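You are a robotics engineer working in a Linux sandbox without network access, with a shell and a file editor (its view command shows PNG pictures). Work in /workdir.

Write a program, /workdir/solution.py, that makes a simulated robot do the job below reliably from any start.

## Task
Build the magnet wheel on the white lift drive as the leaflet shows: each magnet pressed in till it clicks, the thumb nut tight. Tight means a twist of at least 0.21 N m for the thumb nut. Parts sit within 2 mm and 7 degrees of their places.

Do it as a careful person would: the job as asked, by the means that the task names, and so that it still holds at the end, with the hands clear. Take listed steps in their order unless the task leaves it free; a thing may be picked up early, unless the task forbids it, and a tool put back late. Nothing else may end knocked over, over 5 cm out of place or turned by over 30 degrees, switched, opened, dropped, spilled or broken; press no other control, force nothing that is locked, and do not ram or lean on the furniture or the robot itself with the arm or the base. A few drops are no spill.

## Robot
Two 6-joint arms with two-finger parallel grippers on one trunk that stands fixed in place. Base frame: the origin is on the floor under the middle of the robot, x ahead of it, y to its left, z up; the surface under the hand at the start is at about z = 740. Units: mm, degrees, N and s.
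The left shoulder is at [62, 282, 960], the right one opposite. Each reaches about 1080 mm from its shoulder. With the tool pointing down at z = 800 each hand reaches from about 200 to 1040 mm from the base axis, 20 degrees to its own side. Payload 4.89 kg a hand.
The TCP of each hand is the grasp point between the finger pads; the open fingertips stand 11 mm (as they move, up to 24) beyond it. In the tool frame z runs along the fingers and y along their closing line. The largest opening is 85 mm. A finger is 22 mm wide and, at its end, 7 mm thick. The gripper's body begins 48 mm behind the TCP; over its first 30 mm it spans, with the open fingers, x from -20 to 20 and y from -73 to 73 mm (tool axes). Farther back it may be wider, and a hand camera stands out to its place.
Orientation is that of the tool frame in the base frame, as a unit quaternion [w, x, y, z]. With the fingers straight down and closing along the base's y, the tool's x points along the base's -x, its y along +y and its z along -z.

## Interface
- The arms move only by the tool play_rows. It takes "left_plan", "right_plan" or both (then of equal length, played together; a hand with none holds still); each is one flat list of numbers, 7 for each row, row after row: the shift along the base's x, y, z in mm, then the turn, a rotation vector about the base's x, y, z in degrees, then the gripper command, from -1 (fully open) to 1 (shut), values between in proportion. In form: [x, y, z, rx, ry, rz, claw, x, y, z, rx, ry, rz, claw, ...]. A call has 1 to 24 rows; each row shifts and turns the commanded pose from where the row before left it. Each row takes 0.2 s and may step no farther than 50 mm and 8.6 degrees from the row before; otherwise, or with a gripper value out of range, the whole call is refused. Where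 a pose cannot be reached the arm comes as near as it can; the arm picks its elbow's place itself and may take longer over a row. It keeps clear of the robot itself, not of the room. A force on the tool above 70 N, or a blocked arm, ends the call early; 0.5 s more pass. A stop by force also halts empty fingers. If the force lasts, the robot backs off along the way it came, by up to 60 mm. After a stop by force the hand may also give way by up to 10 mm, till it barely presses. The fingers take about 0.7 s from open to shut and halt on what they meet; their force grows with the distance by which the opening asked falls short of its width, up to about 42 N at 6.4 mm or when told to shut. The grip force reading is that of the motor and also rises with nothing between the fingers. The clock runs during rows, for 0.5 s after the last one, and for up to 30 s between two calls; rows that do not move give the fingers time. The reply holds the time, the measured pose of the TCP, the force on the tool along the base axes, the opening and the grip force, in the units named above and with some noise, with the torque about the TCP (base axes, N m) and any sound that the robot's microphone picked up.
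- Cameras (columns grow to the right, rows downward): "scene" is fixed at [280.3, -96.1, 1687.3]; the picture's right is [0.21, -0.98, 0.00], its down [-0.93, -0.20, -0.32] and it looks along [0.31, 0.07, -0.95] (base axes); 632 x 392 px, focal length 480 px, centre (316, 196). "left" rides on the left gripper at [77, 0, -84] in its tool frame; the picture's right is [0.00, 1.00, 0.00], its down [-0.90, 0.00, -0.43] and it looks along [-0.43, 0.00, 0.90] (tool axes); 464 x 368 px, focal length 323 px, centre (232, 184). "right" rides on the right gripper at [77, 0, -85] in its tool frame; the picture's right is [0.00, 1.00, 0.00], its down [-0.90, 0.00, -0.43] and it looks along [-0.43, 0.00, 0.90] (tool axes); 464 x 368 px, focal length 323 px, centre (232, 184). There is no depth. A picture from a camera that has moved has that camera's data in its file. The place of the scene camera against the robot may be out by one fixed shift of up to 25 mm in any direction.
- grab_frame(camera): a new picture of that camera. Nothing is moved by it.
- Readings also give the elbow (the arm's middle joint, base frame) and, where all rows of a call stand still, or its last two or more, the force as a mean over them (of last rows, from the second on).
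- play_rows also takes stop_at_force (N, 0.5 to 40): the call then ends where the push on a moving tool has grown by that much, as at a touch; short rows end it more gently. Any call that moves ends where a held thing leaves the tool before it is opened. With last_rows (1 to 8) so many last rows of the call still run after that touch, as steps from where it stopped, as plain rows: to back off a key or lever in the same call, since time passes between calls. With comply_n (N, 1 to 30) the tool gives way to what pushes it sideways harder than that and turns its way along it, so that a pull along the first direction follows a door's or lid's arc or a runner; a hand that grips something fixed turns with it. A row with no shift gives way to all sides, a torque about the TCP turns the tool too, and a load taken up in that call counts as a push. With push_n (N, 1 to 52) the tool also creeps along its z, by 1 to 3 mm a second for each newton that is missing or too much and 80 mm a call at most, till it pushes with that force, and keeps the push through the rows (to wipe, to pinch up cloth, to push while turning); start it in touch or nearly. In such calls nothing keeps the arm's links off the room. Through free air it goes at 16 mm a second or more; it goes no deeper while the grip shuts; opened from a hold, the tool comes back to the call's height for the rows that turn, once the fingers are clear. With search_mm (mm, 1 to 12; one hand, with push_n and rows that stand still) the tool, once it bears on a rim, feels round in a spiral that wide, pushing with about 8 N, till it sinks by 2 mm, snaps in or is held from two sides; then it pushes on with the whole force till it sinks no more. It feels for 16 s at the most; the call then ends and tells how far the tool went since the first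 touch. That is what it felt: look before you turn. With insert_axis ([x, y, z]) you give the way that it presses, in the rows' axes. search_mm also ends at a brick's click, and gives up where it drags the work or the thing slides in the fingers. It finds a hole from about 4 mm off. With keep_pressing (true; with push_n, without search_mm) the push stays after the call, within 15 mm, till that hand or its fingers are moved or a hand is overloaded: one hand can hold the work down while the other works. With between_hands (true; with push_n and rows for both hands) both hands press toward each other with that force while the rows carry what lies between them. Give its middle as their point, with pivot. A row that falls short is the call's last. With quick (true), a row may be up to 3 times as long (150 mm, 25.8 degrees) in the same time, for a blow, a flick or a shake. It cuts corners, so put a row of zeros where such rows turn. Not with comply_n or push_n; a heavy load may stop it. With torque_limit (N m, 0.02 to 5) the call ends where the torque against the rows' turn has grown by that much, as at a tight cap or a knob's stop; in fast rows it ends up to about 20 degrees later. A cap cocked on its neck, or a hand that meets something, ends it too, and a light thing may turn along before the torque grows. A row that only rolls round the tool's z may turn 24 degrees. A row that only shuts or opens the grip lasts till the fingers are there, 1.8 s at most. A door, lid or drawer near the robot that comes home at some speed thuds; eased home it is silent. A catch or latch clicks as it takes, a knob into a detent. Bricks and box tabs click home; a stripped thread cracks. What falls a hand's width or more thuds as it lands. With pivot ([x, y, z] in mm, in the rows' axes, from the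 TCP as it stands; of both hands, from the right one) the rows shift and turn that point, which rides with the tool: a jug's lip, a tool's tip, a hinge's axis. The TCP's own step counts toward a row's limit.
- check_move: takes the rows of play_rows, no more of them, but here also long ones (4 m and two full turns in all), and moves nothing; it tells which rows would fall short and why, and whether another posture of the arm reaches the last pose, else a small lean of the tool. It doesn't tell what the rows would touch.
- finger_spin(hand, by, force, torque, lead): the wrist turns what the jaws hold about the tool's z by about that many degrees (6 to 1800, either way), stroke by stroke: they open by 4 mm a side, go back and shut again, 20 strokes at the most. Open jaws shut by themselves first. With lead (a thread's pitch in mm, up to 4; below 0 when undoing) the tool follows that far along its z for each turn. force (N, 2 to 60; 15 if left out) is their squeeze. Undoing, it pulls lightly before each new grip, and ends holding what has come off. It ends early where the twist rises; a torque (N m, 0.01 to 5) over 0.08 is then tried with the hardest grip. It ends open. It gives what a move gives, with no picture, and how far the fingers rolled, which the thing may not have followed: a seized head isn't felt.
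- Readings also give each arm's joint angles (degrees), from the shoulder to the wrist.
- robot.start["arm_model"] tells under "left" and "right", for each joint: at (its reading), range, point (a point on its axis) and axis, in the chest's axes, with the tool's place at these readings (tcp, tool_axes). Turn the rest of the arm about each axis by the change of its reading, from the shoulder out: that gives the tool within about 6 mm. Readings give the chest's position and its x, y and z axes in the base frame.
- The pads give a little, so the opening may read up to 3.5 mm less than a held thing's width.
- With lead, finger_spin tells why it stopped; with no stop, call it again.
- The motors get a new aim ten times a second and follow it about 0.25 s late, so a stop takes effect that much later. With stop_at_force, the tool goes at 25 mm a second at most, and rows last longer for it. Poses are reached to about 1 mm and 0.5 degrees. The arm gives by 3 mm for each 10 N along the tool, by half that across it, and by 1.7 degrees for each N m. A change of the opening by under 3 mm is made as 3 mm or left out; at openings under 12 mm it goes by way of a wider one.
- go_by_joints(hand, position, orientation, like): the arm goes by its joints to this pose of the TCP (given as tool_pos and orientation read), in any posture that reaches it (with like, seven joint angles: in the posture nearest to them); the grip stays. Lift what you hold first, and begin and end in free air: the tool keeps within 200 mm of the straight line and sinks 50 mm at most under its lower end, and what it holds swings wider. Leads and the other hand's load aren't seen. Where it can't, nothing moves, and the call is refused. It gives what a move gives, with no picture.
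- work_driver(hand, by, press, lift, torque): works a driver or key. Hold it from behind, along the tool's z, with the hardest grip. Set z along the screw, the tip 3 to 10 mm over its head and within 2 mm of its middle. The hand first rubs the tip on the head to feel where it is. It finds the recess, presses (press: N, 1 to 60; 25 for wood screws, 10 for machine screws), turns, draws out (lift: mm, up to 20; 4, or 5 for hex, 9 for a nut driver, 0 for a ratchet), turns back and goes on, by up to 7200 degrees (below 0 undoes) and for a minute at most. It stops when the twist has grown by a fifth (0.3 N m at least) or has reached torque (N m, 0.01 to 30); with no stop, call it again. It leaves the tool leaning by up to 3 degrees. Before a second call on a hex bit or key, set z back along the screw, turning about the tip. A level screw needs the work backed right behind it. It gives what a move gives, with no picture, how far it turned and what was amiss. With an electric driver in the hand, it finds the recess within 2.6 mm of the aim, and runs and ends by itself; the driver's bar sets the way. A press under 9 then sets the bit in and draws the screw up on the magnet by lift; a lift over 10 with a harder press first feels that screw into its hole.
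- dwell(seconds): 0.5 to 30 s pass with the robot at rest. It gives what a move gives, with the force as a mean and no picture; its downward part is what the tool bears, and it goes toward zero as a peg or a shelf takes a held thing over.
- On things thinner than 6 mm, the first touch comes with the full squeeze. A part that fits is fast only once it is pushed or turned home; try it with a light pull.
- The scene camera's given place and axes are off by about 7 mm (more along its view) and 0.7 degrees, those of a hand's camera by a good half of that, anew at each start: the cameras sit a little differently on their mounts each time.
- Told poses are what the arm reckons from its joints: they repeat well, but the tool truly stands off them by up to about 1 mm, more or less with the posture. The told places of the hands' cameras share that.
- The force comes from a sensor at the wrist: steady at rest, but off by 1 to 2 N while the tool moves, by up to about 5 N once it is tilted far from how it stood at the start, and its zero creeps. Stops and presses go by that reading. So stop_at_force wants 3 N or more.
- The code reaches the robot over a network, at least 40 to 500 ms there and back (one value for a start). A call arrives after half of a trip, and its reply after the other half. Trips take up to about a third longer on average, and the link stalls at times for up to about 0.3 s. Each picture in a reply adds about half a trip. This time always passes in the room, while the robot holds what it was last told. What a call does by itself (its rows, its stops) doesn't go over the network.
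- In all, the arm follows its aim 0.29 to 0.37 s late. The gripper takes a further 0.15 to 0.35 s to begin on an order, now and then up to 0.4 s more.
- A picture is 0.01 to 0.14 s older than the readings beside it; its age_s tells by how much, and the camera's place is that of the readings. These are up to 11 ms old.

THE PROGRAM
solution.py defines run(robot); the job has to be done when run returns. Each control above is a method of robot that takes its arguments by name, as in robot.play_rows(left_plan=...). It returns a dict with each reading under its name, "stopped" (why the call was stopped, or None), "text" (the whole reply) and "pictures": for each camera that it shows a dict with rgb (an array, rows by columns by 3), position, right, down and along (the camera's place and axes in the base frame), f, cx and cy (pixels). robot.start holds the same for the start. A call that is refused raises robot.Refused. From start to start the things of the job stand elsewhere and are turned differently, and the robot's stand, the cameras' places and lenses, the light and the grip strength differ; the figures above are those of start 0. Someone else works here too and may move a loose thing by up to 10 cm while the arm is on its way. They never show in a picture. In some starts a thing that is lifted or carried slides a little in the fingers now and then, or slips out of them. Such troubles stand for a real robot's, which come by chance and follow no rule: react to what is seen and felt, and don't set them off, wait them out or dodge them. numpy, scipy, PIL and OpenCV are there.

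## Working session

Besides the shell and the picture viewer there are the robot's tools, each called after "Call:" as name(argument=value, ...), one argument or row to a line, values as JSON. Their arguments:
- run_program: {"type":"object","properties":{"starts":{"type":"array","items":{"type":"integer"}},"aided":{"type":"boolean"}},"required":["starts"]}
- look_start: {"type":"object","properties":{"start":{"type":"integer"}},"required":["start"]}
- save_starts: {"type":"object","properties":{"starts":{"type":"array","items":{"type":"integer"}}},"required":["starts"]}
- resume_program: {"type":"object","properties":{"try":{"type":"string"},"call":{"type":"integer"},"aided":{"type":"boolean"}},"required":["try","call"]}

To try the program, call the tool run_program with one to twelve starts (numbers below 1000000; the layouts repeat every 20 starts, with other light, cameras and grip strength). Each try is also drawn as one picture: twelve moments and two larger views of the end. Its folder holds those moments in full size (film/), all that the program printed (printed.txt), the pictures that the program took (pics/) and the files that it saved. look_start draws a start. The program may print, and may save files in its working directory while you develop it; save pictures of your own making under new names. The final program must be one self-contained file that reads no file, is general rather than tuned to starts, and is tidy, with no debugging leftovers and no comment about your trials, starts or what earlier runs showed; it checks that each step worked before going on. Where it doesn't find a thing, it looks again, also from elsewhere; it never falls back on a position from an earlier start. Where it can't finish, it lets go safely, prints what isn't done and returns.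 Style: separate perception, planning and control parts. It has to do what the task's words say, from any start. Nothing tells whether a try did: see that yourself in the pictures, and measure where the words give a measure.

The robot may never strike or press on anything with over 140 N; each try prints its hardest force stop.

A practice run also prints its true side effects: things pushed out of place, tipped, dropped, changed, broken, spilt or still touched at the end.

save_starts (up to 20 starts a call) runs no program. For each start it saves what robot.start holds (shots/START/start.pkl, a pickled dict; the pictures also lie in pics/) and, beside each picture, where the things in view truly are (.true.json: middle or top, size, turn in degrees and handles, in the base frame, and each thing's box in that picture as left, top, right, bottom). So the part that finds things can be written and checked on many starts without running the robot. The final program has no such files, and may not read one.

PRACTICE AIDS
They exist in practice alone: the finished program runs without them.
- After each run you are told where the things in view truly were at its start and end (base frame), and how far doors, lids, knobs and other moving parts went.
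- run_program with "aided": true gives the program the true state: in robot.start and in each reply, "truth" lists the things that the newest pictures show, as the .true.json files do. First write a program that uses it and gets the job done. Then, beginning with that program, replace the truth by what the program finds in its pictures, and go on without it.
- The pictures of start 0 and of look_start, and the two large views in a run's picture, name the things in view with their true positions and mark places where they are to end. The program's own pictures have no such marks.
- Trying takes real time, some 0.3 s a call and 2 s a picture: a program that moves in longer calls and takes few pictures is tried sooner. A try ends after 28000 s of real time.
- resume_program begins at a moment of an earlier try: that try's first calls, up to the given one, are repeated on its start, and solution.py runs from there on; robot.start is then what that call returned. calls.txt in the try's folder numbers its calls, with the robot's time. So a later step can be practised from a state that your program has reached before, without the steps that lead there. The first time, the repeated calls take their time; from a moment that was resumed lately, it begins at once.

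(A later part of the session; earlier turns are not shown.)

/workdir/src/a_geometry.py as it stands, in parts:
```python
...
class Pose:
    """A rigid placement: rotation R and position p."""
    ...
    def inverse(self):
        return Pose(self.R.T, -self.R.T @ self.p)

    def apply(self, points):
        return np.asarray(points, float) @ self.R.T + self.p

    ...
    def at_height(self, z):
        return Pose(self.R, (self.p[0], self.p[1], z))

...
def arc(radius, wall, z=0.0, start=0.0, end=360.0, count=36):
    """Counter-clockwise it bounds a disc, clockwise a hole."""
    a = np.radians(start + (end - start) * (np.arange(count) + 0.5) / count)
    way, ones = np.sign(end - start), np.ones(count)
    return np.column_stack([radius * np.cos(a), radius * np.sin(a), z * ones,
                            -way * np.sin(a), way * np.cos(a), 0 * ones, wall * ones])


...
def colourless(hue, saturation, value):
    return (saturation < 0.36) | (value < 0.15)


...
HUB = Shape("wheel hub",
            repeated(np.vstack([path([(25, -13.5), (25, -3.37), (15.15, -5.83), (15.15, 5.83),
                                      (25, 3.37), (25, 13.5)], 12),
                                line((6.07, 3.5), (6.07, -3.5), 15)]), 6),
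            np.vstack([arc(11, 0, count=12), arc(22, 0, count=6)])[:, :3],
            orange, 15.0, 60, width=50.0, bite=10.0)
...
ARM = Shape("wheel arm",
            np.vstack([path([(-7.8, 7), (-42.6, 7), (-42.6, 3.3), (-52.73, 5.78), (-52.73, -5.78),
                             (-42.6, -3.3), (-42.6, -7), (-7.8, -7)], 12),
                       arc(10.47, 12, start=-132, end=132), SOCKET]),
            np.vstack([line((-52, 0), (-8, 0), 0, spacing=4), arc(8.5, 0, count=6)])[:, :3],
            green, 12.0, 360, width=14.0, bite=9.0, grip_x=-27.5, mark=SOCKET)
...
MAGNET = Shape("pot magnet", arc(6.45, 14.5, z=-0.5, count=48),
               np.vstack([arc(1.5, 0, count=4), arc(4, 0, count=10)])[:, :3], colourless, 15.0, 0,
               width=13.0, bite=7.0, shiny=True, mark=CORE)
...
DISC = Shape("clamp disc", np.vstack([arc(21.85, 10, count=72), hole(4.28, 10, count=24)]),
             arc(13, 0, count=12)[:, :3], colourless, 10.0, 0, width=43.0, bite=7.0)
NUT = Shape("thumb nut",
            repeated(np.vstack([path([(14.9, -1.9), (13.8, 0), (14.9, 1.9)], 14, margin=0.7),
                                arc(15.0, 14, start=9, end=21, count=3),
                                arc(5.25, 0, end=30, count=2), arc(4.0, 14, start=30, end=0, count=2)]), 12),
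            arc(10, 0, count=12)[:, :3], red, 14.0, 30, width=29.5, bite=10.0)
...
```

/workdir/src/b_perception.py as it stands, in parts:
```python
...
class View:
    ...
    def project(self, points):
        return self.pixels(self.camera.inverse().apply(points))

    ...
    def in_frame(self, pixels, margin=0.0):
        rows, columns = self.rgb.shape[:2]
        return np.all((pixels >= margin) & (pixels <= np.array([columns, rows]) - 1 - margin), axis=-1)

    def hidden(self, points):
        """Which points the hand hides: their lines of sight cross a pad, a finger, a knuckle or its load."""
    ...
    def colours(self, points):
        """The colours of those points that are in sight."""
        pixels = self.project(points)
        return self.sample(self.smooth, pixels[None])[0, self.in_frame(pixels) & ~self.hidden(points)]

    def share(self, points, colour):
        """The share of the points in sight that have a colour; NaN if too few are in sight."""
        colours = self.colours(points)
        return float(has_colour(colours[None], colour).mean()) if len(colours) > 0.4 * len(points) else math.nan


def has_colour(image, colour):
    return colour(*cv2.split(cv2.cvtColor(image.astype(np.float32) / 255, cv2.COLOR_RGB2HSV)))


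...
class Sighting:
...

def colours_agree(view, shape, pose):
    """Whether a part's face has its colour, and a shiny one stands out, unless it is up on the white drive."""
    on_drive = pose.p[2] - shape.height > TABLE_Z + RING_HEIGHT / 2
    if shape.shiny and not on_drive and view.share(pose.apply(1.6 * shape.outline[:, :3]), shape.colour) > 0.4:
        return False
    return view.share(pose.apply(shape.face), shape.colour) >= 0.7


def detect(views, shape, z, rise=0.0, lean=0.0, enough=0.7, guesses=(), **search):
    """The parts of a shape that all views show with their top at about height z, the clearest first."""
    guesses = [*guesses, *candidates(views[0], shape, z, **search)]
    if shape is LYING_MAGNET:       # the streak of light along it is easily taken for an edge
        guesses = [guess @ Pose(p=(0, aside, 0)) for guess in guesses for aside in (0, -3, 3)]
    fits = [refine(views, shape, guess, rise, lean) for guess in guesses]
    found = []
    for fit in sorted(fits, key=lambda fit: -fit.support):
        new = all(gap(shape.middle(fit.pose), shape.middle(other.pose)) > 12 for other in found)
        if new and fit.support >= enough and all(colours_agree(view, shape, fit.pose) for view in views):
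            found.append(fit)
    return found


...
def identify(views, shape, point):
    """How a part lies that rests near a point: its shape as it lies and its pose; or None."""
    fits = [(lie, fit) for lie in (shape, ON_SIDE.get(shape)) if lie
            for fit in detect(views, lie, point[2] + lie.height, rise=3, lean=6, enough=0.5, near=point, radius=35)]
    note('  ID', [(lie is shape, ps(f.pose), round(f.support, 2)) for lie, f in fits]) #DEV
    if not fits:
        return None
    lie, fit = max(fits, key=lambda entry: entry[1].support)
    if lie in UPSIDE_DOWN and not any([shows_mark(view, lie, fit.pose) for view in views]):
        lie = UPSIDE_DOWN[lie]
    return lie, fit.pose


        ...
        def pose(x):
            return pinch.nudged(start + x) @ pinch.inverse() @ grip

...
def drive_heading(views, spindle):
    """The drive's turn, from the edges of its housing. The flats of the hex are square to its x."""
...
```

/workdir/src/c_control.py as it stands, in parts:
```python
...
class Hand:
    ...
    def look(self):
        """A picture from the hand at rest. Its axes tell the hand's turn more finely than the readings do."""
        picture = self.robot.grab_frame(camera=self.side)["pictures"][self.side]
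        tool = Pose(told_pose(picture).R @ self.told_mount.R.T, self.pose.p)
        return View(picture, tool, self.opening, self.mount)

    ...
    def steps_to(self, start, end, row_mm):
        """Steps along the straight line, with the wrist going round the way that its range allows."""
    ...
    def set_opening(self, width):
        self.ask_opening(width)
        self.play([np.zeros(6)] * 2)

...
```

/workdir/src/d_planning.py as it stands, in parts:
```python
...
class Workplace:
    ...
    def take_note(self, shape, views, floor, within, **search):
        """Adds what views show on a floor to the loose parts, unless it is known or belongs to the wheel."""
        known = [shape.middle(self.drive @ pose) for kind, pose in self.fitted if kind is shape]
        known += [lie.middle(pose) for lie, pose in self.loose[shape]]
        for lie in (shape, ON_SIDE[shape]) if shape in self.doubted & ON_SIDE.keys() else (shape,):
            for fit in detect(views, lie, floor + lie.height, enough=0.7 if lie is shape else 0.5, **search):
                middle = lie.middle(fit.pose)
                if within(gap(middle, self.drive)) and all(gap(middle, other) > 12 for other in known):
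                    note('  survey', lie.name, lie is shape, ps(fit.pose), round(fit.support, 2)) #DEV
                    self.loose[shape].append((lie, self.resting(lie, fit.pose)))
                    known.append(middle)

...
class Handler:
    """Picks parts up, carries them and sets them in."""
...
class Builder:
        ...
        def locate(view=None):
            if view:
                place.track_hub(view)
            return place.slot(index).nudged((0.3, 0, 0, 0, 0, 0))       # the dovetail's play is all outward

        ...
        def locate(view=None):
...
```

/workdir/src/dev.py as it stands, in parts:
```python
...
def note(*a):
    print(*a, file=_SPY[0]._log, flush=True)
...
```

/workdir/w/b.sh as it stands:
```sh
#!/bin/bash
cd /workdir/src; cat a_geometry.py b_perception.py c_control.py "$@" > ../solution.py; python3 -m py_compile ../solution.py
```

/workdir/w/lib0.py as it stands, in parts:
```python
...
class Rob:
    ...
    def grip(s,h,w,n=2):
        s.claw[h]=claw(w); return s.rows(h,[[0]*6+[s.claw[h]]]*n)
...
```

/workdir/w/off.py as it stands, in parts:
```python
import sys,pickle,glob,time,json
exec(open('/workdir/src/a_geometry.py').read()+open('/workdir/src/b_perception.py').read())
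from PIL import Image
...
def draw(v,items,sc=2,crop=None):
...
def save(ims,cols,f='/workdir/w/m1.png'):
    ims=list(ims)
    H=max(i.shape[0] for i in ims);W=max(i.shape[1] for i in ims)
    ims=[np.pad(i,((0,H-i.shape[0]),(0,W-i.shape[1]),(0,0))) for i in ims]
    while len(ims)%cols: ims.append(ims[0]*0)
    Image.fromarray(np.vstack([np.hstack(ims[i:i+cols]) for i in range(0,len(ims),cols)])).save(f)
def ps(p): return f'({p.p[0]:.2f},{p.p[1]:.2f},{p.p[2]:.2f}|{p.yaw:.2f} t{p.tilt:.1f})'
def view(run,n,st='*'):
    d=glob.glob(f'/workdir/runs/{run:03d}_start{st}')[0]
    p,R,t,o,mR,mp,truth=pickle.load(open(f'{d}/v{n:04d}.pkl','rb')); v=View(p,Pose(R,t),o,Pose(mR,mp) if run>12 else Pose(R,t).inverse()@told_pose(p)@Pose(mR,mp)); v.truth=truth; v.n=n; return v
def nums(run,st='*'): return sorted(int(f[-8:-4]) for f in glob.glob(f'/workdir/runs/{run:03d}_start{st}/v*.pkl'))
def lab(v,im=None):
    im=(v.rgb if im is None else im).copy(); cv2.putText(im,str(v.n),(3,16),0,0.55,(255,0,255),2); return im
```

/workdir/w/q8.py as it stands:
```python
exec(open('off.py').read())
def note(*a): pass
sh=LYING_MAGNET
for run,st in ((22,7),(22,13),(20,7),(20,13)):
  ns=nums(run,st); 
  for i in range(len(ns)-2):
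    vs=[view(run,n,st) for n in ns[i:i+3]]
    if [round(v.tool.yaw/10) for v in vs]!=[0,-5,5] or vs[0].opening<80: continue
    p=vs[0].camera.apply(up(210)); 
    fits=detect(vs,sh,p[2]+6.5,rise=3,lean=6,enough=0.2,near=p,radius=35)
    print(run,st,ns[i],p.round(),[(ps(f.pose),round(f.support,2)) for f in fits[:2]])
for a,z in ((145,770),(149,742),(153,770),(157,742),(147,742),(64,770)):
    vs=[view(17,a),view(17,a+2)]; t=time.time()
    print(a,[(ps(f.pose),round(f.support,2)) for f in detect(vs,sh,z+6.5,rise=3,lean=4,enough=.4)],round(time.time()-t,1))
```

```bash
cd /workdir/src; python3 - <<'E'
s=open('b_perception.py').read()
a=s.index('def colours_agree'); b=s.index('def detect(')
s=s[:a]+'''def colours_agree(view, shape, pose):
    """Whether a part's face has its colour and, for a shiny one, what is round it is coloured or lighter."""
    face = pose.apply(shape.face)
    if not view.share(face, shape.colour) >= 0.7:
        return False
    if not shape.shiny:
        return True
    lighter = 1.15 * np.median(view.colours(face).max(axis=1)) / 255
    ring = arc(np.linalg.norm(shape.outline[:, :2], axis=1).max() + 4, 0)[:, :3]
    return not view.share(pose.apply(ring), lambda *hsv: colourless(*hsv) & (hsv[2] < lighter)) > 0.4


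'''+s[b:]
open('b_perception.py','w').write(s)
E
cd ../w; python3 q8.py | grep -v '\[\]$' | cut -c1-260
```

```text
22 7 20 [506.  47. 771.] [('(518.92,16.77,776.01|82.65 t0.0)', 0.36), ('(527.45,40.92,775.12|60.90 t0.0)', 0.36)]
22 7 26 [503.  27. 771.] [('(520.61,-4.59,773.08|99.40 t0.0)', 0.38), ('(521.46,24.96,774.27|75.65 t0.0)', 0.36)]
22 7 32 [501.   7. 771.] [('(520.62,-6.28,773.68|100.37 t0.0)', 0.37), ('(521.44,25.93,774.93|74.75 t0.0)', 0.37)]
22 7 38 [499. -12. 771.] [('(526.14,-14.25,768.85|109.11 t0.0)', 0.38), ('(519.05,17.59,775.96|80.71 t0.0)', 0.36)]
22 7 153 [ 400. -120.  740.] [('(397.97,-120.61,750.62|7.16 t0.0)', 0.33)]
22 7 166 [ 399. -120.  740.] [('(401.57,-123.91,746.15|87.54 t0.0)', 0.59)]
22 7 179 [ 399. -120.  741.] [('(397.12,-123.12,753.40|0.04 t0.0)', 0.32)]
22 7 192 [ 399. -120.  740.] [('(399.31,-123.09,746.52|90.83 t0.0)', 0.62)]
22 13 20 [644.  92. 769.] [('(671.55,106.97,772.20|62.54 t0.0)', 0.39), ('(664.17,66.10,772.29|96.99 t0.0)', 0.38)]
22 13 26 [645.  73. 769.] [('(665.73,93.86,773.55|74.22 t0.0)', 0.38), ('(663.79,62.07,774.24|100.44 t0.0)', 0.37)]
22 13 32 [648.  53. 770.] [('(664.09,85.65,773.19|81.29 t0.0)', 0.38), ('(665.62,57.27,772.88|104.94 t0.0)', 0.38)]
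22 13 38 [652.  34. 769.] [('(670.24,52.89,768.65|110.84 t0.0)', 0.39), ('(676.62,39.77,767.86|122.15 t0.0)', 0.38)]
22 13 153 [ 400. -119.  741.] [('(397.74,-119.55,751.95|-0.62 t0.0)', 0.28)]
22 13 166 [ 400. -119.  741.] [('(402.38,-122.72,747.07|90.36 t0.0)', 0.62)]
20 7 136 [ 400. -110.  741.] [('(397.62,-109.54,751.89|1.07 t0.0)', 0.31)]
20 7 155 [ 399. -111.  741.] [('(389.85,-143.34,747.50|71.58 t0.0)', 0.64)]
20 13 153 [ 399. -110.  740.] [('(401.14,-112.14,750.62|170.85 t0.0)', 0.23)]
145 [('(521.30,-13.77,775.04|109.04 t0.0)', 0.55)] 3.7
149 [('(429.70,-334.71,747.46|85.99 t0.0)', 0.59)] 3.7
153 [('(552.45,5.07,776.88|4.94 t0.0)', 0.62)] 3.9
157 [('(631.75,-221.67,751.15|98.37 t0.0)', 0.86)] 2.4
147 [('(441.26,-197.36,746.29|30.38 t0.0)', 0.71)] 2.6
64 [] 2.8
```

```bash
cd /workdir/src; sed -i 's/rise=3, lean=6, enough=0.5, near=point/rise=3, lean=6, enough=0.47, near=point/' b_perception.py; sed -i 's/enough=0.7 if lie is shape else 0.5,/enough=0.7 if lie is shape else 0.45,/' d_planning.py
cat > x9.py <<'E'


# ---- experiment: let parts fall while they are carried
import random as _random
_take_aim = Handler.take_aim
_COUNT = {}; _WHEN = {}
def _dropping(self, locate):
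    hand, place, shape = self.hand, self.place, self.shape
    if not _WHEN:
        _random.seed(int(hand.robot.start['pictures']['scene']['rgb'].sum()))
        _WHEN.update(_PLAN())
    _COUNT[shape] = _COUNT.get(shape, 0) + 1
    if _WHEN.get(shape) == _COUNT[shape]:
        end = (locate() @ self.grip.inverse()).at_height(place.carry)
        top = hand.aim.at_height(place.carry)
        steps = (hand.steps_to(hand.aim, top, 40) + hand.steps_to(top, end, 40))[:21] + [np.zeros(6)] * 3
        k = _random.randrange(1, len(steps) - 3)
        claw = 1 - 2 * (shape.width + 12) / 85
        plan = [float(v) for i, s in enumerate(steps) for v in (*s, 1.0 if i < k else claw)]
        hand.reading = hand.robot.play_rows(**{hand.side + '_plan': plan}); hand.aim = hand.pose
        hand.set_opening(0)
        hand.look()
        note('FELL', shape.name, f'{k}/{len(steps)-3}', [(t['centre'], t['tilt']) for t in (hand.robot.truth or []) if t['name'] == shape.name and t['tilt'] > 3])
    return _take_aim(self, locate)
Handler.take_aim = _dropping
def _PLAN(): return {ARM: _random.randint(1, 6), MAGNET: _random.randint(1, 6), _random.choice((HUB, DISC, NUT)): 1}
E
cat > ../w/sm.sh <<'E'
#!/bin/bash
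for d in /workdir/runs/$1_start*; do echo "== ${d##*start}: $(grep -E 'SETBACK|STUCK|STEP|left the tool|DRIVE|PRESS|TIPPED|FELL|stopped.*limit|short by' $d/log.txt | sed -E 's/^#([0-9]+).*left the tool.*/DROP#\1/; s/^#([0-9]+).*stopped.*limit.*/FORCE#\1/; s/^#([0-9]+).*short by.*/SHORT#\1/; s/^TIPPED.*/tip/' | awk '/^STEP/{s=$2 $3; next} {if(s!=l)printf "[%s] ", s; l=s; printf "%s; ", $0}' | sed 's/fit_//g; s/SETBACK the //g; s/,)/)/g')"; done
E
../w/b.sh d_planning.py dev.py x9.py
```

```text
(no output)
```

Call:
run_program(
  starts=[0,1,2,3,5,18],
  aided=true,
)

```text
start 0: the program ran to its end; ended at 800 s after 441 calls; force stops 0; side effects: none; picture: runs/023_start0/film.png
truly, at the start (base frame, mm): lift drive middle [576.0, 21.0, 772.0], turned 98.0 degrees; wheel hub middle [664.0, -174.0, 751.0], turned -83.0 degrees; wheel arm middle [543.0, 312.0, 750.0], turned -86.0 degrees; wheel arm middle [543.0, 208.0, 750.0], turned 84.0 degrees; wheel arm middle [605.0, 312.0, 750.0], turned -96.0 degrees; wheel arm middle [605.0, 208.0, 750.0], turned 95.0 degrees; wheel arm middle [667.0, 312.0, 750.0], turned -82.0 degrees; wheel arm middle [667.0, 208.0, 750.0], turned 88.0 degrees; clamp disc middle [655.0, -250.0, 749.0], turned -97.0 degrees; pot magnet middle [548.0, -180.0, 751.0], turned 83.0 degrees; pot magnet middle [542.0, -230.0, 751.0], turned 83.0 degrees; pot magnet middle [536.0, -279.0, 751.0], turned 83.0 degrees; pot magnet middle [594.0, -186.0, 751.0], turned 83.0 degrees; pot magnet middle [588.0, -235.0, 751.0], turned 83.0 degrees; pot magnet middle [582.0, -285.0, 751.0], turned 83.0 degrees; thumb nut middle [646.0, -317.0, 751.0], turned 83.0 degrees
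truly, at the end (base frame, mm): lift drive middle [576.0, 21.0, 772.0], turned 98.0 degrees; wheel hub middle [570.0, 20.0, 778.0], turned -84.0 degrees; wheel arm middle [543.0, 312.0, 750.0], turned -86.0 degrees; wheel arm middle [543.0, 203.0, 753.0], turned 32.0 degrees; wheel arm middle [608.0, 48.0, 780.0], turned 36.0 degrees; wheel arm middle [566.0, 68.0, 780.0], turned 95.0 degrees; wheel arm middle [532.0, -8.0, 780.0], turned -143.0 degrees; wheel arm middle [527.0, 39.0, 780.0], turned 157.0 degrees; clamp disc middle [655.0, -250.0, 749.0], turned -97.0 degrees; pot magnet middle [548.0, -180.0, 751.0], turned 83.0 degrees; pot magnet middle [515.0, -21.0, 787.0], turned 119.0 degrees; pot magnet middle [400.0, -20.0, 747.0], turned 83.0 degrees; pot magnet middle [564.0, 89.0, 787.0], turned 178.0 degrees; pot magnet middle [507.0, 48.0, 787.0], turned -121.0 degrees; arm tray middle [605.0, 260.0, 744.0], turned -90.0 degrees; magnet tray middle [606.0, -238.0, 744.0], turned -97.0 degrees
Setback: the wheel arm slipped out of the fingers.
Setback: the fingers missed the wheel arm.
Setback: the magnet's socket isn't to be seen.
Setback: the fingers find no room beside the pot magnet.
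Setback: the fingers find no room beside the pot magnet.
Setback: the fingers find no room beside the pot magnet.
Setback: the fingers find no room beside the pot magnet.
Setback: the fingers find no room beside the pot magnet.
Stopped: too many setbacks. Not fitted: magnet 4, magnet 5, magnet 6, the clamp disc, the thumb nut.

start 1: the program ran to its end; ended at 1258 s after 573 calls; force stops 2, the hardest at 70 N; side effects: none; picture: runs/023_start1/film.png
truly, at the start (base frame, mm): lift drive middle [696.0, 68.0, 772.0], turned -19.0 degrees; wheel hub middle [757.0, -120.0, 751.0], turned -78.0 degrees; wheel arm middle [643.0, 362.0, 750.0], turned -86.0 degrees; wheel arm middle [643.0, 258.0, 750.0], turned 84.0 degrees; wheel arm middle [705.0, 362.0, 750.0], turned -96.0 degrees; wheel arm middle [705.0, 258.0, 750.0], turned 95.0 degrees; wheel arm middle [767.0, 362.0, 750.0], turned -82.0 degrees; wheel arm middle [767.0, 258.0, 750.0], turned 88.0 degrees; clamp disc middle [754.0, -196.0, 749.0], turned -92.0 degrees; pot magnet middle [642.0, -136.0, 751.0], turned 88.0 degrees; pot magnet middle [641.0, -186.0, 751.0], turned 88.0 degrees; pot magnet middle [639.0, -236.0, 751.0], turned 88.0 degrees; pot magnet middle [688.0, -138.0, 751.0], turned 88.0 degrees; pot magnet middle [687.0, -188.0, 751.0], turned 88.0 degrees; pot magnet middle [685.0, -238.0, 751.0], turned 88.0 degrees; thumb nut middle [752.0, -264.0, 751.0], turned 88.0 degrees
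truly, at the end (base frame, mm): lift drive middle [696.0, 68.0, 772.0], turned -19.0 degrees; wheel hub middle [698.0, 74.0, 778.0], turned -76.0 degrees; wheel arm middle [643.0, 362.0, 750.0], turned -86.0 degrees; wheel arm middle [744.0, 61.0, 780.0], turned -16.0 degrees; wheel arm middle [653.0, 88.0, 780.0], turned 162.0 degrees; wheel arm middle [699.0, 181.0, 746.0], turned -17.0 degrees; wheel arm middle [663.0, 42.0, 780.0], turned -138.0 degrees; wheel arm middle [708.0, 28.0, 780.0], turned -78.0 degrees; clamp disc middle [754.0, -196.0, 749.0], turned -92.0 degrees; pot magnet middle [401.0, 79.0, 747.0], turned 88.0 degrees; pot magnet middle [765.0, 55.0, 787.0], turned 72.0 degrees; pot magnet middle [710.0, -67.0, 747.0], turned -104.0 degrees; pot magnet middle [400.0, -20.0, 747.0], turned 88.0 degrees; thumb nut middle [752.0, -264.0, 751.0], turned 88.0 degrees; arm tray middle [705.0, 310.0, 744.0], turned -90.0 degrees; magnet wheel leaflet middle [948.0, 23.0, 873.0], turned -97.0 degrees
Setback: the wheel arm slipped out of the fingers.
Setback: the wheel arm isn't where it was.
Setback: the fingers missed the wheel arm.
Setback: the fingers missed the wheel arm.
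Setback: the wheel arm isn't where it was.
Setback: the fingers find no room beside the wheel arm.
Setback: the magnet's socket isn't to be seen.
Setback: the magnet's socket isn't to be seen.
Setback: the fingers find no room beside the pot magnet.
Setback: the magnet's socket isn't to be seen.
Setback: the magnet's socket isn't to be seen.
Setback: the pot magnet slipped out of the fingers.
Stopped: too many setbacks. Not fitted: magnet 2, magnet 3, magnet 4, magnet 5, magnet 6, the clamp disc, the thumb nut.

start 2: the program ran to its end; ended at 929 s after 454 calls; force stops 0; side effects: none; picture: runs/023_start2/film.png
truly, at the start (base frame, mm): lift drive middle [648.0, -37.0, 772.0], turned -78.0 degrees; wheel hub middle [713.0, -229.0, 751.0], turned -83.0 degrees; wheel arm middle [593.0, 262.0, 750.0], turned -86.0 degrees; wheel arm middle [593.0, 158.0, 750.0], turned 84.0 degrees; wheel arm middle [655.0, 262.0, 750.0], turned -96.0 degrees; wheel arm middle [655.0, 158.0, 750.0], turned 95.0 degrees; wheel arm middle [717.0, 262.0, 750.0], turned -82.0 degrees; wheel arm middle [717.0, 158.0, 750.0], turned 88.0 degrees; clamp disc middle [703.0, -304.0, 749.0], turned -97.0 degrees; pot magnet middle [598.0, -234.0, 751.0], turned 83.0 degrees; pot magnet middle [591.0, -284.0, 751.0], turned 83.0 degrees; pot magnet middle [585.0, -333.0, 751.0], turned 83.0 degrees; pot magnet middle [643.0, -240.0, 751.0], turned 83.0 degrees; pot magnet middle [637.0, -290.0, 751.0], turned 83.0 degrees; pot magnet middle [630.0, -339.0, 751.0], turned 83.0 degrees; thumb nut middle [694.0, -372.0, 751.0], turned 83.0 degrees
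truly, at the end (base frame, mm): lift drive middle [648.0, -37.0, 772.0], turned -78.0 degrees; wheel hub middle [654.0, -36.0, 778.0], turned -80.0 degrees; wheel arm middle [647.0, 10.0, 780.0], turned 99.0 degrees; wheel arm middle [691.0, -6.0, 780.0], turned 39.0 degrees; wheel arm middle [698.0, -53.0, 780.0], turned -21.0 degrees; wheel arm middle [610.0, -20.0, 780.0], turned 159.0 degrees; wheel arm middle [717.0, 219.0, 750.0], turned -75.0 degrees; wheel arm middle [617.0, -67.0, 780.0], turned -140.0 degrees; clamp disc middle [703.0, -304.0, 749.0], turned -97.0 degrees; pot magnet middle [598.0, -234.0, 751.0], turned 83.0 degrees; pot magnet middle [584.0, -253.0, 754.0], turned -76.0 degrees; pot magnet middle [585.0, -333.0, 751.0], turned 83.0 degrees; pot magnet middle [643.0, -240.0, 751.0], turned 83.0 degrees; pot magnet middle [400.0, -19.0, 747.0], turned 82.0 degrees; pot magnet middle [400.0, -120.0, 747.0], turned 82.0 degrees; arm tray middle [655.0, 210.0, 744.0], turned -90.0 degrees
Setback: the wheel arm isn't where it was.
Setback: the wheel arm slipped out of the fingers.
Setback: the magnet's socket isn't to be seen.
Setback: the pot magnet isn't where it was.
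Setback: the fingers find no room beside the pot magnet.
Setback: the magnet's socket isn't to be seen.
Setback: the pot magnet isn't where it was.
Setback: the pot magnet slipped out of the fingers.
Stopped: too many setbacks. Not fitted: magnet 1, magnet 2, magnet 3, magnet 4, magnet 5, magnet 6, the clamp disc, the thumb nut.

start 3: the program ran to its end; ended at 780 s after 301 calls; force stops 0; side effects: none; picture: runs/023_start3/film.png
truly, at the start (base frame, mm): lift drive middle [631.0, 67.0, 772.0], turned -98.0 degrees; wheel hub middle [708.0, -131.0, 751.0], turned -82.0 degrees; wheel arm middle [593.0, 362.0, 750.0], turned -86.0 degrees; wheel arm middle [593.0, 258.0, 750.0], turned 84.0 degrees; wheel arm middle [655.0, 362.0, 750.0], turned -96.0 degrees; wheel arm middle [655.0, 258.0, 750.0], turned 95.0 degrees; wheel arm middle [717.0, 362.0, 750.0], turned -82.0 degrees; wheel arm middle [717.0, 258.0, 750.0], turned 88.0 degrees; clamp disc middle [700.0, -207.0, 749.0], turned -96.0 degrees; pot magnet middle [593.0, -138.0, 751.0], turned 84.0 degrees; pot magnet middle [587.0, -188.0, 751.0], turned 84.0 degrees; pot magnet middle [582.0, -238.0, 751.0], turned 84.0 degrees; pot magnet middle [638.0, -144.0, 751.0], turned 84.0 degrees; pot magnet middle [633.0, -193.0, 751.0], turned 84.0 degrees; pot magnet middle [627.0, -243.0, 751.0], turned 84.0 degrees; thumb nut middle [692.0, -274.0, 751.0], turned 84.0 degrees
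truly, at the end (base frame, mm): lift drive middle [631.0, 67.0, 772.0], turned -98.0 degrees; wheel hub middle [637.0, 66.0, 778.0], turned -98.0 degrees; wheel arm middle [680.0, 84.0, 780.0], turned 23.0 degrees; wheel arm middle [631.0, 19.0, 780.0], turned -97.0 degrees; wheel arm middle [643.0, 113.0, 780.0], turned 82.0 degrees; wheel arm middle [674.0, 37.0, 780.0], turned -38.0 degrees; wheel arm middle [599.0, 95.0, 780.0], turned 142.0 degrees; wheel arm middle [682.0, 162.0, 766.0], turned -99.0 degrees; clamp disc middle [700.0, -207.0, 749.0], turned -96.0 degrees; pot magnet middle [593.0, -138.0, 751.0], turned 84.0 degrees; pot magnet middle [587.0, -188.0, 751.0], turned 84.0 degrees; pot magnet middle [638.0, -144.0, 751.0], turned 84.0 degrees; pot magnet middle [633.0, -193.0, 751.0], turned 84.0 degrees; arm tray middle [655.0, 310.0, 744.0], turned -90.0 degrees; magnet tray middle [651.0, -195.0, 744.0], turned -96.0 degrees; magnet wheel leaflet middle [911.0, -17.0, 873.0], turned -97.0 degrees
Setback: the wheel arm isn't where it was.
Setback: the wheel arm slipped out of the fingers.
Stopped: no wheel arm is to be found. Not fitted: wheel arm 6, magnet 1, magnet 2, magnet 3, magnet 4, magnet 5, magnet 6, the clamp disc, the thumb nut.

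start 5: the program ran to its end; ended at 933 s after 441 calls; force stops 0; side effects: none; picture: runs/023_start5/film.png
truly, at the start (base frame, mm): lift drive middle [576.0, 12.0, 772.0], turned -93.0 degrees; wheel hub middle [655.0, -155.0, 751.0], turned -76.0 degrees; wheel arm middle [549.0, 312.0, 750.0], turned -86.0 degrees; wheel arm middle [549.0, 208.0, 750.0], turned 84.0 degrees; wheel arm middle [611.0, 313.0, 750.0], turned -96.0 degrees; wheel arm middle [611.0, 208.0, 750.0], turned 95.0 degrees; wheel arm middle [673.0, 313.0, 750.0], turned -82.0 degrees; wheel arm middle [673.0, 209.0, 750.0], turned 88.0 degrees; clamp disc middle [655.0, -231.0, 749.0], turned -90.0 degrees; pot magnet middle [541.0, -175.0, 751.0], turned 90.0 degrees; pot magnet middle [541.0, -225.0, 751.0], turned 90.0 degrees; pot magnet middle [541.0, -275.0, 751.0], turned 90.0 degrees; pot magnet middle [587.0, -175.0, 751.0], turned 90.0 degrees; pot magnet middle [587.0, -225.0, 751.0], turned 90.0 degrees; pot magnet middle [587.0, -275.0, 751.0], turned 90.0 degrees; thumb nut middle [655.0, -299.0, 751.0], turned 90.0 degrees
truly, at the end (base frame, mm): lift drive middle [576.0, 13.0, 772.0], turned -93.0 degrees; wheel hub middle [582.0, 12.0, 778.0], turned -89.0 degrees; wheel arm middle [542.0, -12.0, 780.0], turned -149.0 degrees; wheel arm middle [401.0, -99.0, 746.0], turned -90.0 degrees; wheel arm middle [564.0, 131.0, 746.0], turned -171.0 degrees; wheel arm middle [623.0, 35.0, 780.0], turned 29.0 degrees; wheel arm middle [582.0, 59.0, 780.0], turned 89.0 degrees; wheel arm middle [541.0, 36.0, 780.0], turned 149.0 degrees; clamp disc middle [655.0, -231.0, 749.0], turned -90.0 degrees; pot magnet middle [541.0, -175.0, 751.0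], turned 90.0 degrees; pot magnet middle [541.0, -225.0, 751.0], turned 90.0 degrees; pot magnet middle [401.0, -120.0, 754.0], turned 0.0 degrees; pot magnet middle [587.0, -225.0, 751.0], turned 90.0 degrees; pot magnet middle [400.0, -20.0, 747.0], turned 90.0 degrees; arm tray middle [611.0, 261.0, 744.0], turned -90.0 degrees; magnet tray middle [605.0, -225.0, 744.0], turned -90.0 degrees
Setback: the wheel arm slipped out of the fingers.
Setback: the magnet's socket isn't to be seen.
Setback: the fingers find no room beside the pot magnet.
Setback: the fingers find no room beside the pot magnet.
Setback: the fingers find no room beside the pot magnet.
Setback: the fingers find no room beside the pot magnet.
Setback: the magnet's socket isn't to be seen.
Stopped: too many setbacks. Not fitted: magnet 2, magnet 3, magnet 4, magnet 5, magnet 6, the clamp disc, the thumb nut.

start 18: the program ran to its end; ended at 1051 s after 523 calls; force stops 0; side effects: none; picture: runs/023_start18/film.png
truly, at the start (base frame, mm): lift drive middle [557.0, 19.0, 772.0], turned 106.0 degrees; wheel hub middle [663.0, -166.0, 751.0], turned -71.0 degrees; wheel arm middle [543.0, 312.0, 750.0], turned -86.0 degrees; wheel arm middle [543.0, 208.0, 750.0], turned 84.0 degrees; wheel arm middle [605.0, 312.0, 750.0], turned -96.0 degrees; wheel arm middle [605.0, 208.0, 750.0], turned 95.0 degrees; wheel arm middle [667.0, 312.0, 750.0], turned -82.0 degrees; wheel arm middle [667.0, 208.0, 750.0], turned 88.0 degrees; clamp disc middle [670.0, -242.0, 749.0], turned -85.0 degrees; pot magnet middle [551.0, -197.0, 751.0], turned 95.0 degrees; pot magnet middle [556.0, -247.0, 751.0], turned 95.0 degrees; pot magnet middle [560.0, -296.0, 751.0], turned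 95.0 degrees; pot magnet middle [597.0, -193.0, 751.0], turned 95.0 degrees; pot magnet middle [602.0, -242.0, 751.0], turned 95.0 degrees; pot magnet middle [606.0, -292.0, 751.0], turned 95.0 degrees; thumb nut middle [676.0, -310.0, 751.0], turned 95.0 degrees
truly, at the end (base frame, mm): lift drive middle [557.0, 19.0, 772.0], turned 106.0 degrees; wheel hub middle [551.0, 18.0, 778.0], turned -75.0 degrees; wheel arm middle [543.0, 312.0, 750.0], turned -86.0 degrees; wheel arm middle [585.0, 50.0, 780.0], turned 43.0 degrees; wheel arm middle [605.0, 312.0, 750.0], turned -96.0 degrees; wheel arm middle [563.0, -28.0, 780.0], turned -76.0 degrees; wheel arm middle [597.0, 5.0, 780.0], turned -16.0 degrees; wheel arm middle [669.0, 207.0, 750.0], turned 92.0 degrees; clamp disc middle [670.0, -242.0, 749.0], turned -85.0 degrees; pot magnet middle [401.0, -120.0, 747.0], turned 98.0 degrees; pot magnet middle [522.0, -147.0, 750.0], turned 147.0 degrees; pot magnet middle [597.0, -193.0, 751.0], turned 95.0 degrees; pot magnet middle [401.0, -20.0, 747.0], turned 96.0 degrees; arm tray middle [605.0, 260.0, 744.0], turned -90.0 degrees; magnet tray middle [619.0, -241.0, 744.0], turned -85.0 degrees; magnet wheel leaflet middle [882.0, -1.0, 873.0], turned -91.0 degrees
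Setback: the wheel hub slipped out of the fingers.
Setback: the wheel arm slipped out of the fingers.
Setback: the magnet's socket isn't to be seen.
Setback: the fingers find no room beside the pot magnet.
Setback: the pot magnet isn't where it was.
Setback: the pot magnet slipped out of the fingers.
Setback: the magnet's socket isn't to be seen.
Setback: the fingers find no room beside the pot magnet.
Stopped: too many setbacks. Not fitted: magnet 1, magnet 2, magnet 3, magnet 4, magnet 5, magnet 6, the clamp disc, the thumb nut.
```

```bash
cd /workdir; w/sm.sh 023 | cut -c1-900
```

```text
== 0: [arm(4)] FELL wheel arm 3/16 [([543.0, 203.0, 753.0], 90)]; wheel arm slipped out of the fingers; fingers missed the wheel arm; [magnet(3)] magnet's socket isn't to be seen; fingers find no room beside the pot magnet; fingers find no room beside the pot magnet; fingers find no room beside the pot magnet; fingers find no room beside the pot magnet; fingers find no room beside the pot magnet; STUCK too many setbacks; 
== 1: [arm(4)] FELL wheel arm 10/21 []; wheel arm slipped out of the fingers; wheel arm isn't where it was; fingers missed the wheel arm; fingers missed the wheel arm; wheel arm isn't where it was; [arm(5)] FORCE#246; fingers find no room beside the wheel arm; [magnet(1)] magnet's socket isn't to be seen; magnet's socket isn't to be seen; FORCE#393; fingers find no room beside the pot magnet; magnet's socket isn't to be seen; magnet's socket isn't to be seen; FELL pot magnet 4/9 [([710.0, -67.0, 747.0], 180)]; pot magnet slipped out of the fingers; STUCK too many setbacks; 
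== 18: [hub] FELL wheel hub 1/9 []; wheel hub slipped out of the fingers; [arm(3)] FELL wheel arm 1/21 []; wheel arm slipped out of the fingers; [magnet(0)] magnet's socket isn't to be seen; fingers find no room beside the pot magnet; pot magnet isn't where it was; FELL pot magnet 6/15 [([522.0, -147.0, 750.0], 90)]; pot magnet slipped out of the fingers; magnet's socket isn't to be seen; fingers find no room beside the pot magnet; STUCK too many setbacks; 
== 2: [arm(0)] wheel arm isn't where it was; [arm(1)] FELL wheel arm 2/10 []; wheel arm slipped out of the fingers; [magnet(0)] magnet's socket isn't to be seen; pot magnet isn't where it was; fingers find no room beside the pot magnet; magnet's socket isn't to be seen; pot magnet isn't where it was; FELL pot magnet 2/12 [([584.0, -253.0, 754.0], 91)]; pot magnet slipped out of the fingers; STUCK too many setbacks; 
== 3: [arm(0)] wheel arm isn't where it was; [arm(3)] FELL wheel arm 3/7 [([682.0, 162.0, 766.0], 90)]; wheel arm slipped out of the fingers; [arm(5)] STUCK no wheel arm is to be found; 
== 5: [arm(4)] FELL wheel arm 11/17 []; wheel arm slipped out of the fingers; [magnet(1)] magnet's socket isn't to be seen; fingers find no room beside the pot magnet; fingers find no room beside the pot magnet; fingers find no room beside the pot magnet; fingers find no room beside the pot magnet; magnet's socket isn't to be seen; STUCK too many setbacks; 
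```

```bash
cd /workdir; grep -B4 -E '^#(246|393) ' runs/023_start1/log.txt | cut -c1-200; grep -A70 'FELL' runs/023_start1/log.txt | grep -E 'survey|ID|found|SETB' | head -12 | cut -c1-220; cd w; cat > q9.py <<'E'
exec(open('off.py').read())
ims=[]
for st,p in ((3,(682,162,766)),(0,(543,203,753)),(2,(584,-253,754)),(18,(522,-147,750))):
  p=np.array(p,float); c=[]
  for n in nums(23,st)[::-1]:
    v=view(23,n,st); u=v.project(p)
    if v.in_frame(u,60) and not v.hidden(p[None])[0] and v.opening>60 and any(np.linalg.norm(np.array(t['centre'])-p)<4 for t in v.truth): c.append((np.linalg.norm(v.camera.p-p),n,v,u.astype(int)))
  for d,n,v,u in sorted(c,key=lambda x:x[0])[:3]:
    ims.append(lab(v,draw(v,[],3,(u[0]-60,u[1]-60,u[0]+60,u[1]+60))))
save(ims,4)
E
python3 q9.py
```

```text
#243 599.0 play l n1  [692.3, 181.8, 822.0] y-17.1 t0.2 F[0.1, -0.1, 0.3] M[0.01, 0.03, -0.01] w27.5 g0.1 
#244 600.9 play l n5  [692.3, 182.5, 806.2] y-17.1 t0.3 F[-0.5, 0.3, 1.1] M[-0.04, -0.07, 0.01] w22.9 g0.0 
#245 grab left
  found wheel arm [('(718.69,174.91,752.20|-17.17 t0.0)', 0.97)] for (718.67,174.74,752.20|-17.18 t0.0)
#246 603.9 play l n1  [692.6, 181.8, 793.8] y-17.1 t0.2 F[0.7, -0.5, 3.1] M[-0.05, 0.09, 0.0] w22.9 g0.4 stops so far: 1, the hardest at 70 N | stopped in row 1 (left hand): the force on the tool pass
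--
#390 883.7 play r n1  [754.0, 34.6, 840.6] y53.3 t0.3 F[0.0, -0.1, -1.0] M[0.04, 0.01, -0.02] w21.6 g0.0 stops so far: 1, the hardest at 70 N
#391 885.4 play r n4  [754.7, 34.9, 829.9] y53.3 t0.3 F[0.2, 0.1, -0.5] M[-0.02, 0.06, 0.02] w17.6 g0.0 stops so far: 1, the hardest at 70 N
#392 grab right
  found pot magnet [('(754.50,34.95,771.34|52.94 t0.0)', 0.57)] for (754.51,35.01,771.34|53.20 t0.0)
#393 887.1 play r n1  [755.7, 35.8, 810.5] y52.8 t0.3 F[-0.3, -0.4, -0.3] M[0.02, 0.03, 0.01] w17.6 g0.0 stops so far: 2, the hardest at 70 N | stopped in row 1 (right hand): the force on the tool pas
SETBACK the wheel arm slipped out of the fingers
  survey wheel arm False (691.16,100.04,789.97|-78.92 t22.0) 0.58
  survey wheel arm False (723.31,104.36,798.69|40.77 t10.6) 0.48
  ID [(True, '(714.63,87.79,785.54|-138.77 t0.6)', 0.5), (True, '(694.49,94.36,785.31|-79.36 t1.9)', 0.5), (False, '(689.56,113.78,787.51|99.86 t19.8)', 0.51), (False, '(687.13,130.27,786.02|-79.84 t18.6)', 0.48)]
  found wheel arm [('(690.06,119.66,787.48|-79.91 t1.5)', 0.42)] for (689.56,113.78,787.51|99.86 t19.8)
SETBACK the wheel arm isn't where it was
  survey wheel arm False (691.06,100.52,789.93|-78.99 t21.8) 0.61
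  ID [(True, '(694.01,94.56,786.08|-79.29 t2.2)', 0.52), (True, '(713.14,86.97,786.47|-139.78 t3.3)', 0.48), (False, '(688.60,118.81,787.76|-80.11 t18.9)', 0.58)]
  found wheel arm [('(688.54,122.75,788.84|-80.30 t0.7)', 0.48)] for (688.60,118.81,787.76|-80.11 t18.9)
SETBACK the fingers missed the wheel arm
  survey wheel arm False (691.20,102.94,787.23|100.08 t21.6) 0.56
  survey wheel arm False (734.04,60.61,787.53|-18.24 t16.3) 0.51
```

View /workdir/w/m1.png

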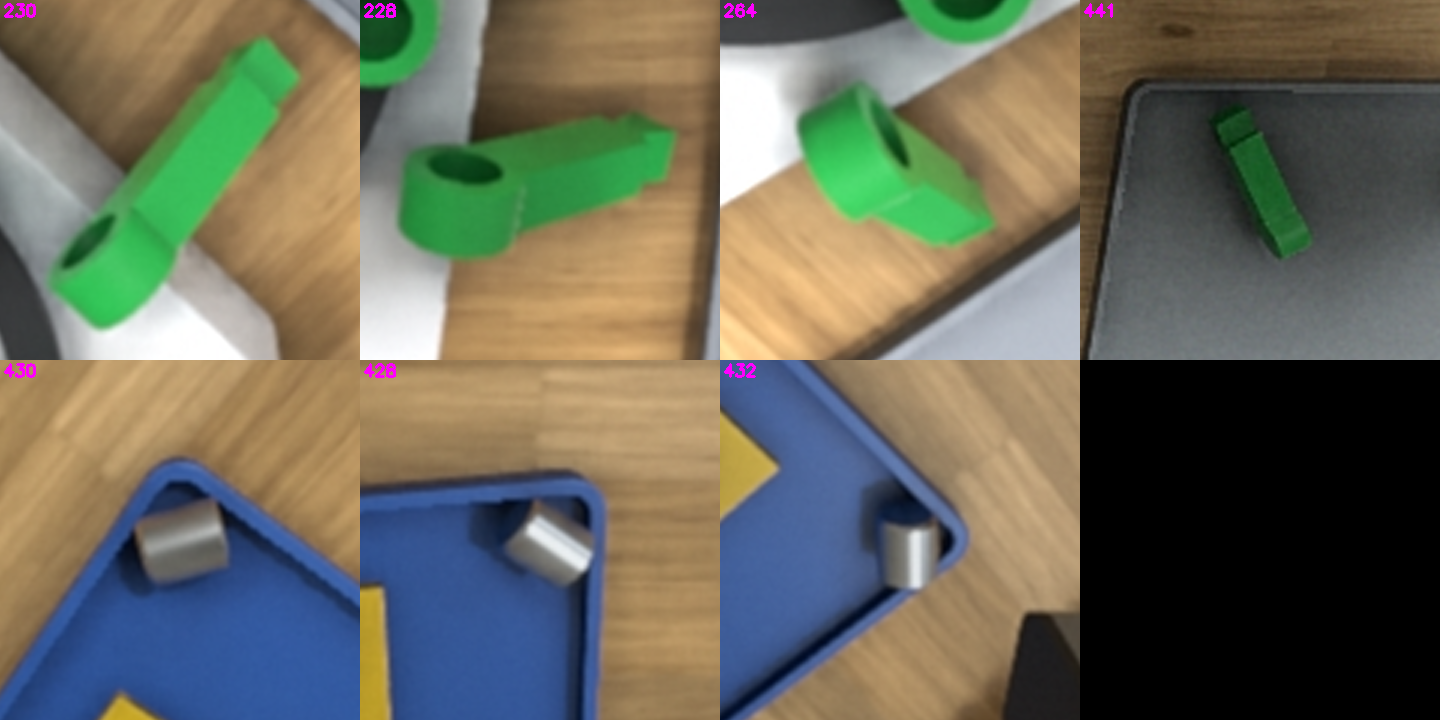

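```bash
cd /workdir/w; cat > q10.py <<'E'
exec(open('off.py').read())
def note(*a): pass
import re
for st in (0,1,2,3,18):
    line_=[l for l in open(f'/workdir/runs/023_start{st}/log.txt') if l.startswith('CAL')][0]
    p=np.array([float(x) for x in re.search(r'\(([-\d.]+),([-\d.]+),([-\d.]+)\|',line_).groups()])
    ns=nums(23,st); vs=[view(23,n,st) for n in ns[1:7]]; m=view(23,ns[7],st); mount=m.tool.inverse()@m.camera
    for v in vs: v.camera=v.tool@mount
    d=drive_heading(vs,Pose(p=p)).pose
    g=np.stack(np.meshgrid(np.arange(-100,100,1.),np.arange(-100,100,1.),np.arange(-3,25,1.),indexing='ij'),-1).reshape(-1,3)
    W=d.apply(g); ok=np.ones(len(g),bool); seen=np.zeros(len(g))
    for v in vs:
        u=v.project(W); f=v.in_frame(u)&~v.hidden(W); ui=np.rint(u[f]).astype(int)
        ok[f]&=has_colour(v.smooth,green)[ui[:,1],ui[:,0]]; seen+=f
    q=g[ok&(seen>=3)]
    print(st,ps(d),len(q),q.min(0),q.max(0),np.percentile(np.hypot(q[:,0],q[:,1]),[0,100]),np.percentile(np.degrees(np.arctan2(q[:,1],q[:,0])),[0,100]))
E
python3 q10.py
```

```text
0 (570.05,20.02,773.10|14.01 t0.0) 5514 [-66.  50.  -3.] [-33.  76.  24.] [77.67 85.7 ] [114.03 142.85]
1 (697.95,73.82,773.90|-108.43 t0.0) 13393 [-90.  41.  -3.] [-46.  94.  24.] [ 79.98 116.4 ] [122.42 150.68]
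2 (654.08,-35.27,773.70|101.83 t0.0) 14206 [-77. -81.  -3.] [-42. -40.  24.] [71.45 99.16] [-147.76 -119.25]
3 (636.28,66.19,773.40|80.57 t0.0) 11725 [-77. -86.  -3.] [-44. -41.  24.] [ 76.85 100.5 ] [-149.26 -120.43]
18 (550.80,17.39,774.40|-72.07 t0.0) 6718 [-73. -70.  -3.] [-43. -39.  24.] [76.42 85.44] [-150.6  -122.31]
```

```bash
cd /workdir; ls; ls src w; wc -l src/*.py; cat w/b.sh; cat w/sm.sh
```

```text
__pycache__
pics
runs
shots
solution.py
src
start0
w
src:
a_geometry.py
b_perception.py
c_control.py
d_planning.py
dev.py
old_a1.py
old_b1.py
old_d1.py
old_d2.py
x1.py
x2.py
x3.py
x4.py
x5.py
x6.py
x7.py
x8.py
x9.py

w:
b.sh
e1.py
e2.py
e3.py
e4.py
g1.py
g2.py
g3.py
geo.py
leaf0.png
leafa0.png
leafa1.png
leafa2.png
leafb0.png
leafb1.png
leafb2.png
lib0.py
m1.png
m2.png
m3.png
mont.py
mr.npy
off.py
p1.py
p10.py
p2.py
p3.py
p4.py
p5.py
p6.py
p7.py
p8.py
p9.py
pk.py
q1.py
q10.py
q2.py
q3.py
q4.py
q5.py
q6.py
q7.py
q8.py
q9.py
sheet.py
sheet0.png
sheet12.png
sheet18.png
sheet6.png
sm.sh
st.py
t1.py
t2.py
t3.py
t4.py
t5.py
t6.py
t7.py
t8.py
t9.py
x_drive.npy
   242 src/a_geometry.py
   336 src/b_perception.py
   135 src/c_control.py
   594 src/d_planning.py
    39 src/dev.py
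   220 src/old_a1.py
   308 src/old_b1.py
   365 src/old_d1.py
   538 src/old_d2.py
    59 src/x1.py
    88 src/x2.py
    22 src/x3.py
    17 src/x4.py
    31 src/x5.py
    47 src/x6.py
    24 src/x7.py
    20 src/x8.py
    26 src/x9.py
  3111 total
#!/bin/bash
cd /workdir/src; cat a_geometry.py b_perception.py c_control.py "$@" > ../solution.py; python3 -m py_compile ../solution.py
#!/bin/bash
for d in /workdir/runs/$1_start*; do echo "== ${d##*start}: $(grep -E 'SETBACK|STUCK|STEP|left the tool|DRIVE|PRESS|TIPPED|FELL|stopped.*limit|short by' $d/log.txt | sed -E 's/^#([0-9]+).*left the tool.*/DROP#\1/; s/^#([0-9]+).*stopped.*limit.*/FORCE#\1/; s/^#([0-9]+).*short by.*/SHORT#\1/; s/^TIPPED.*/tip/' | awk '/^STEP/{s=$2 $3; next} {if(s!=l)printf "[%s] ", s; l=s; printf "%s; ", $0}' | sed 's/fit_//g; s/SETBACK the //g; s/,)/)/g')"; done
```

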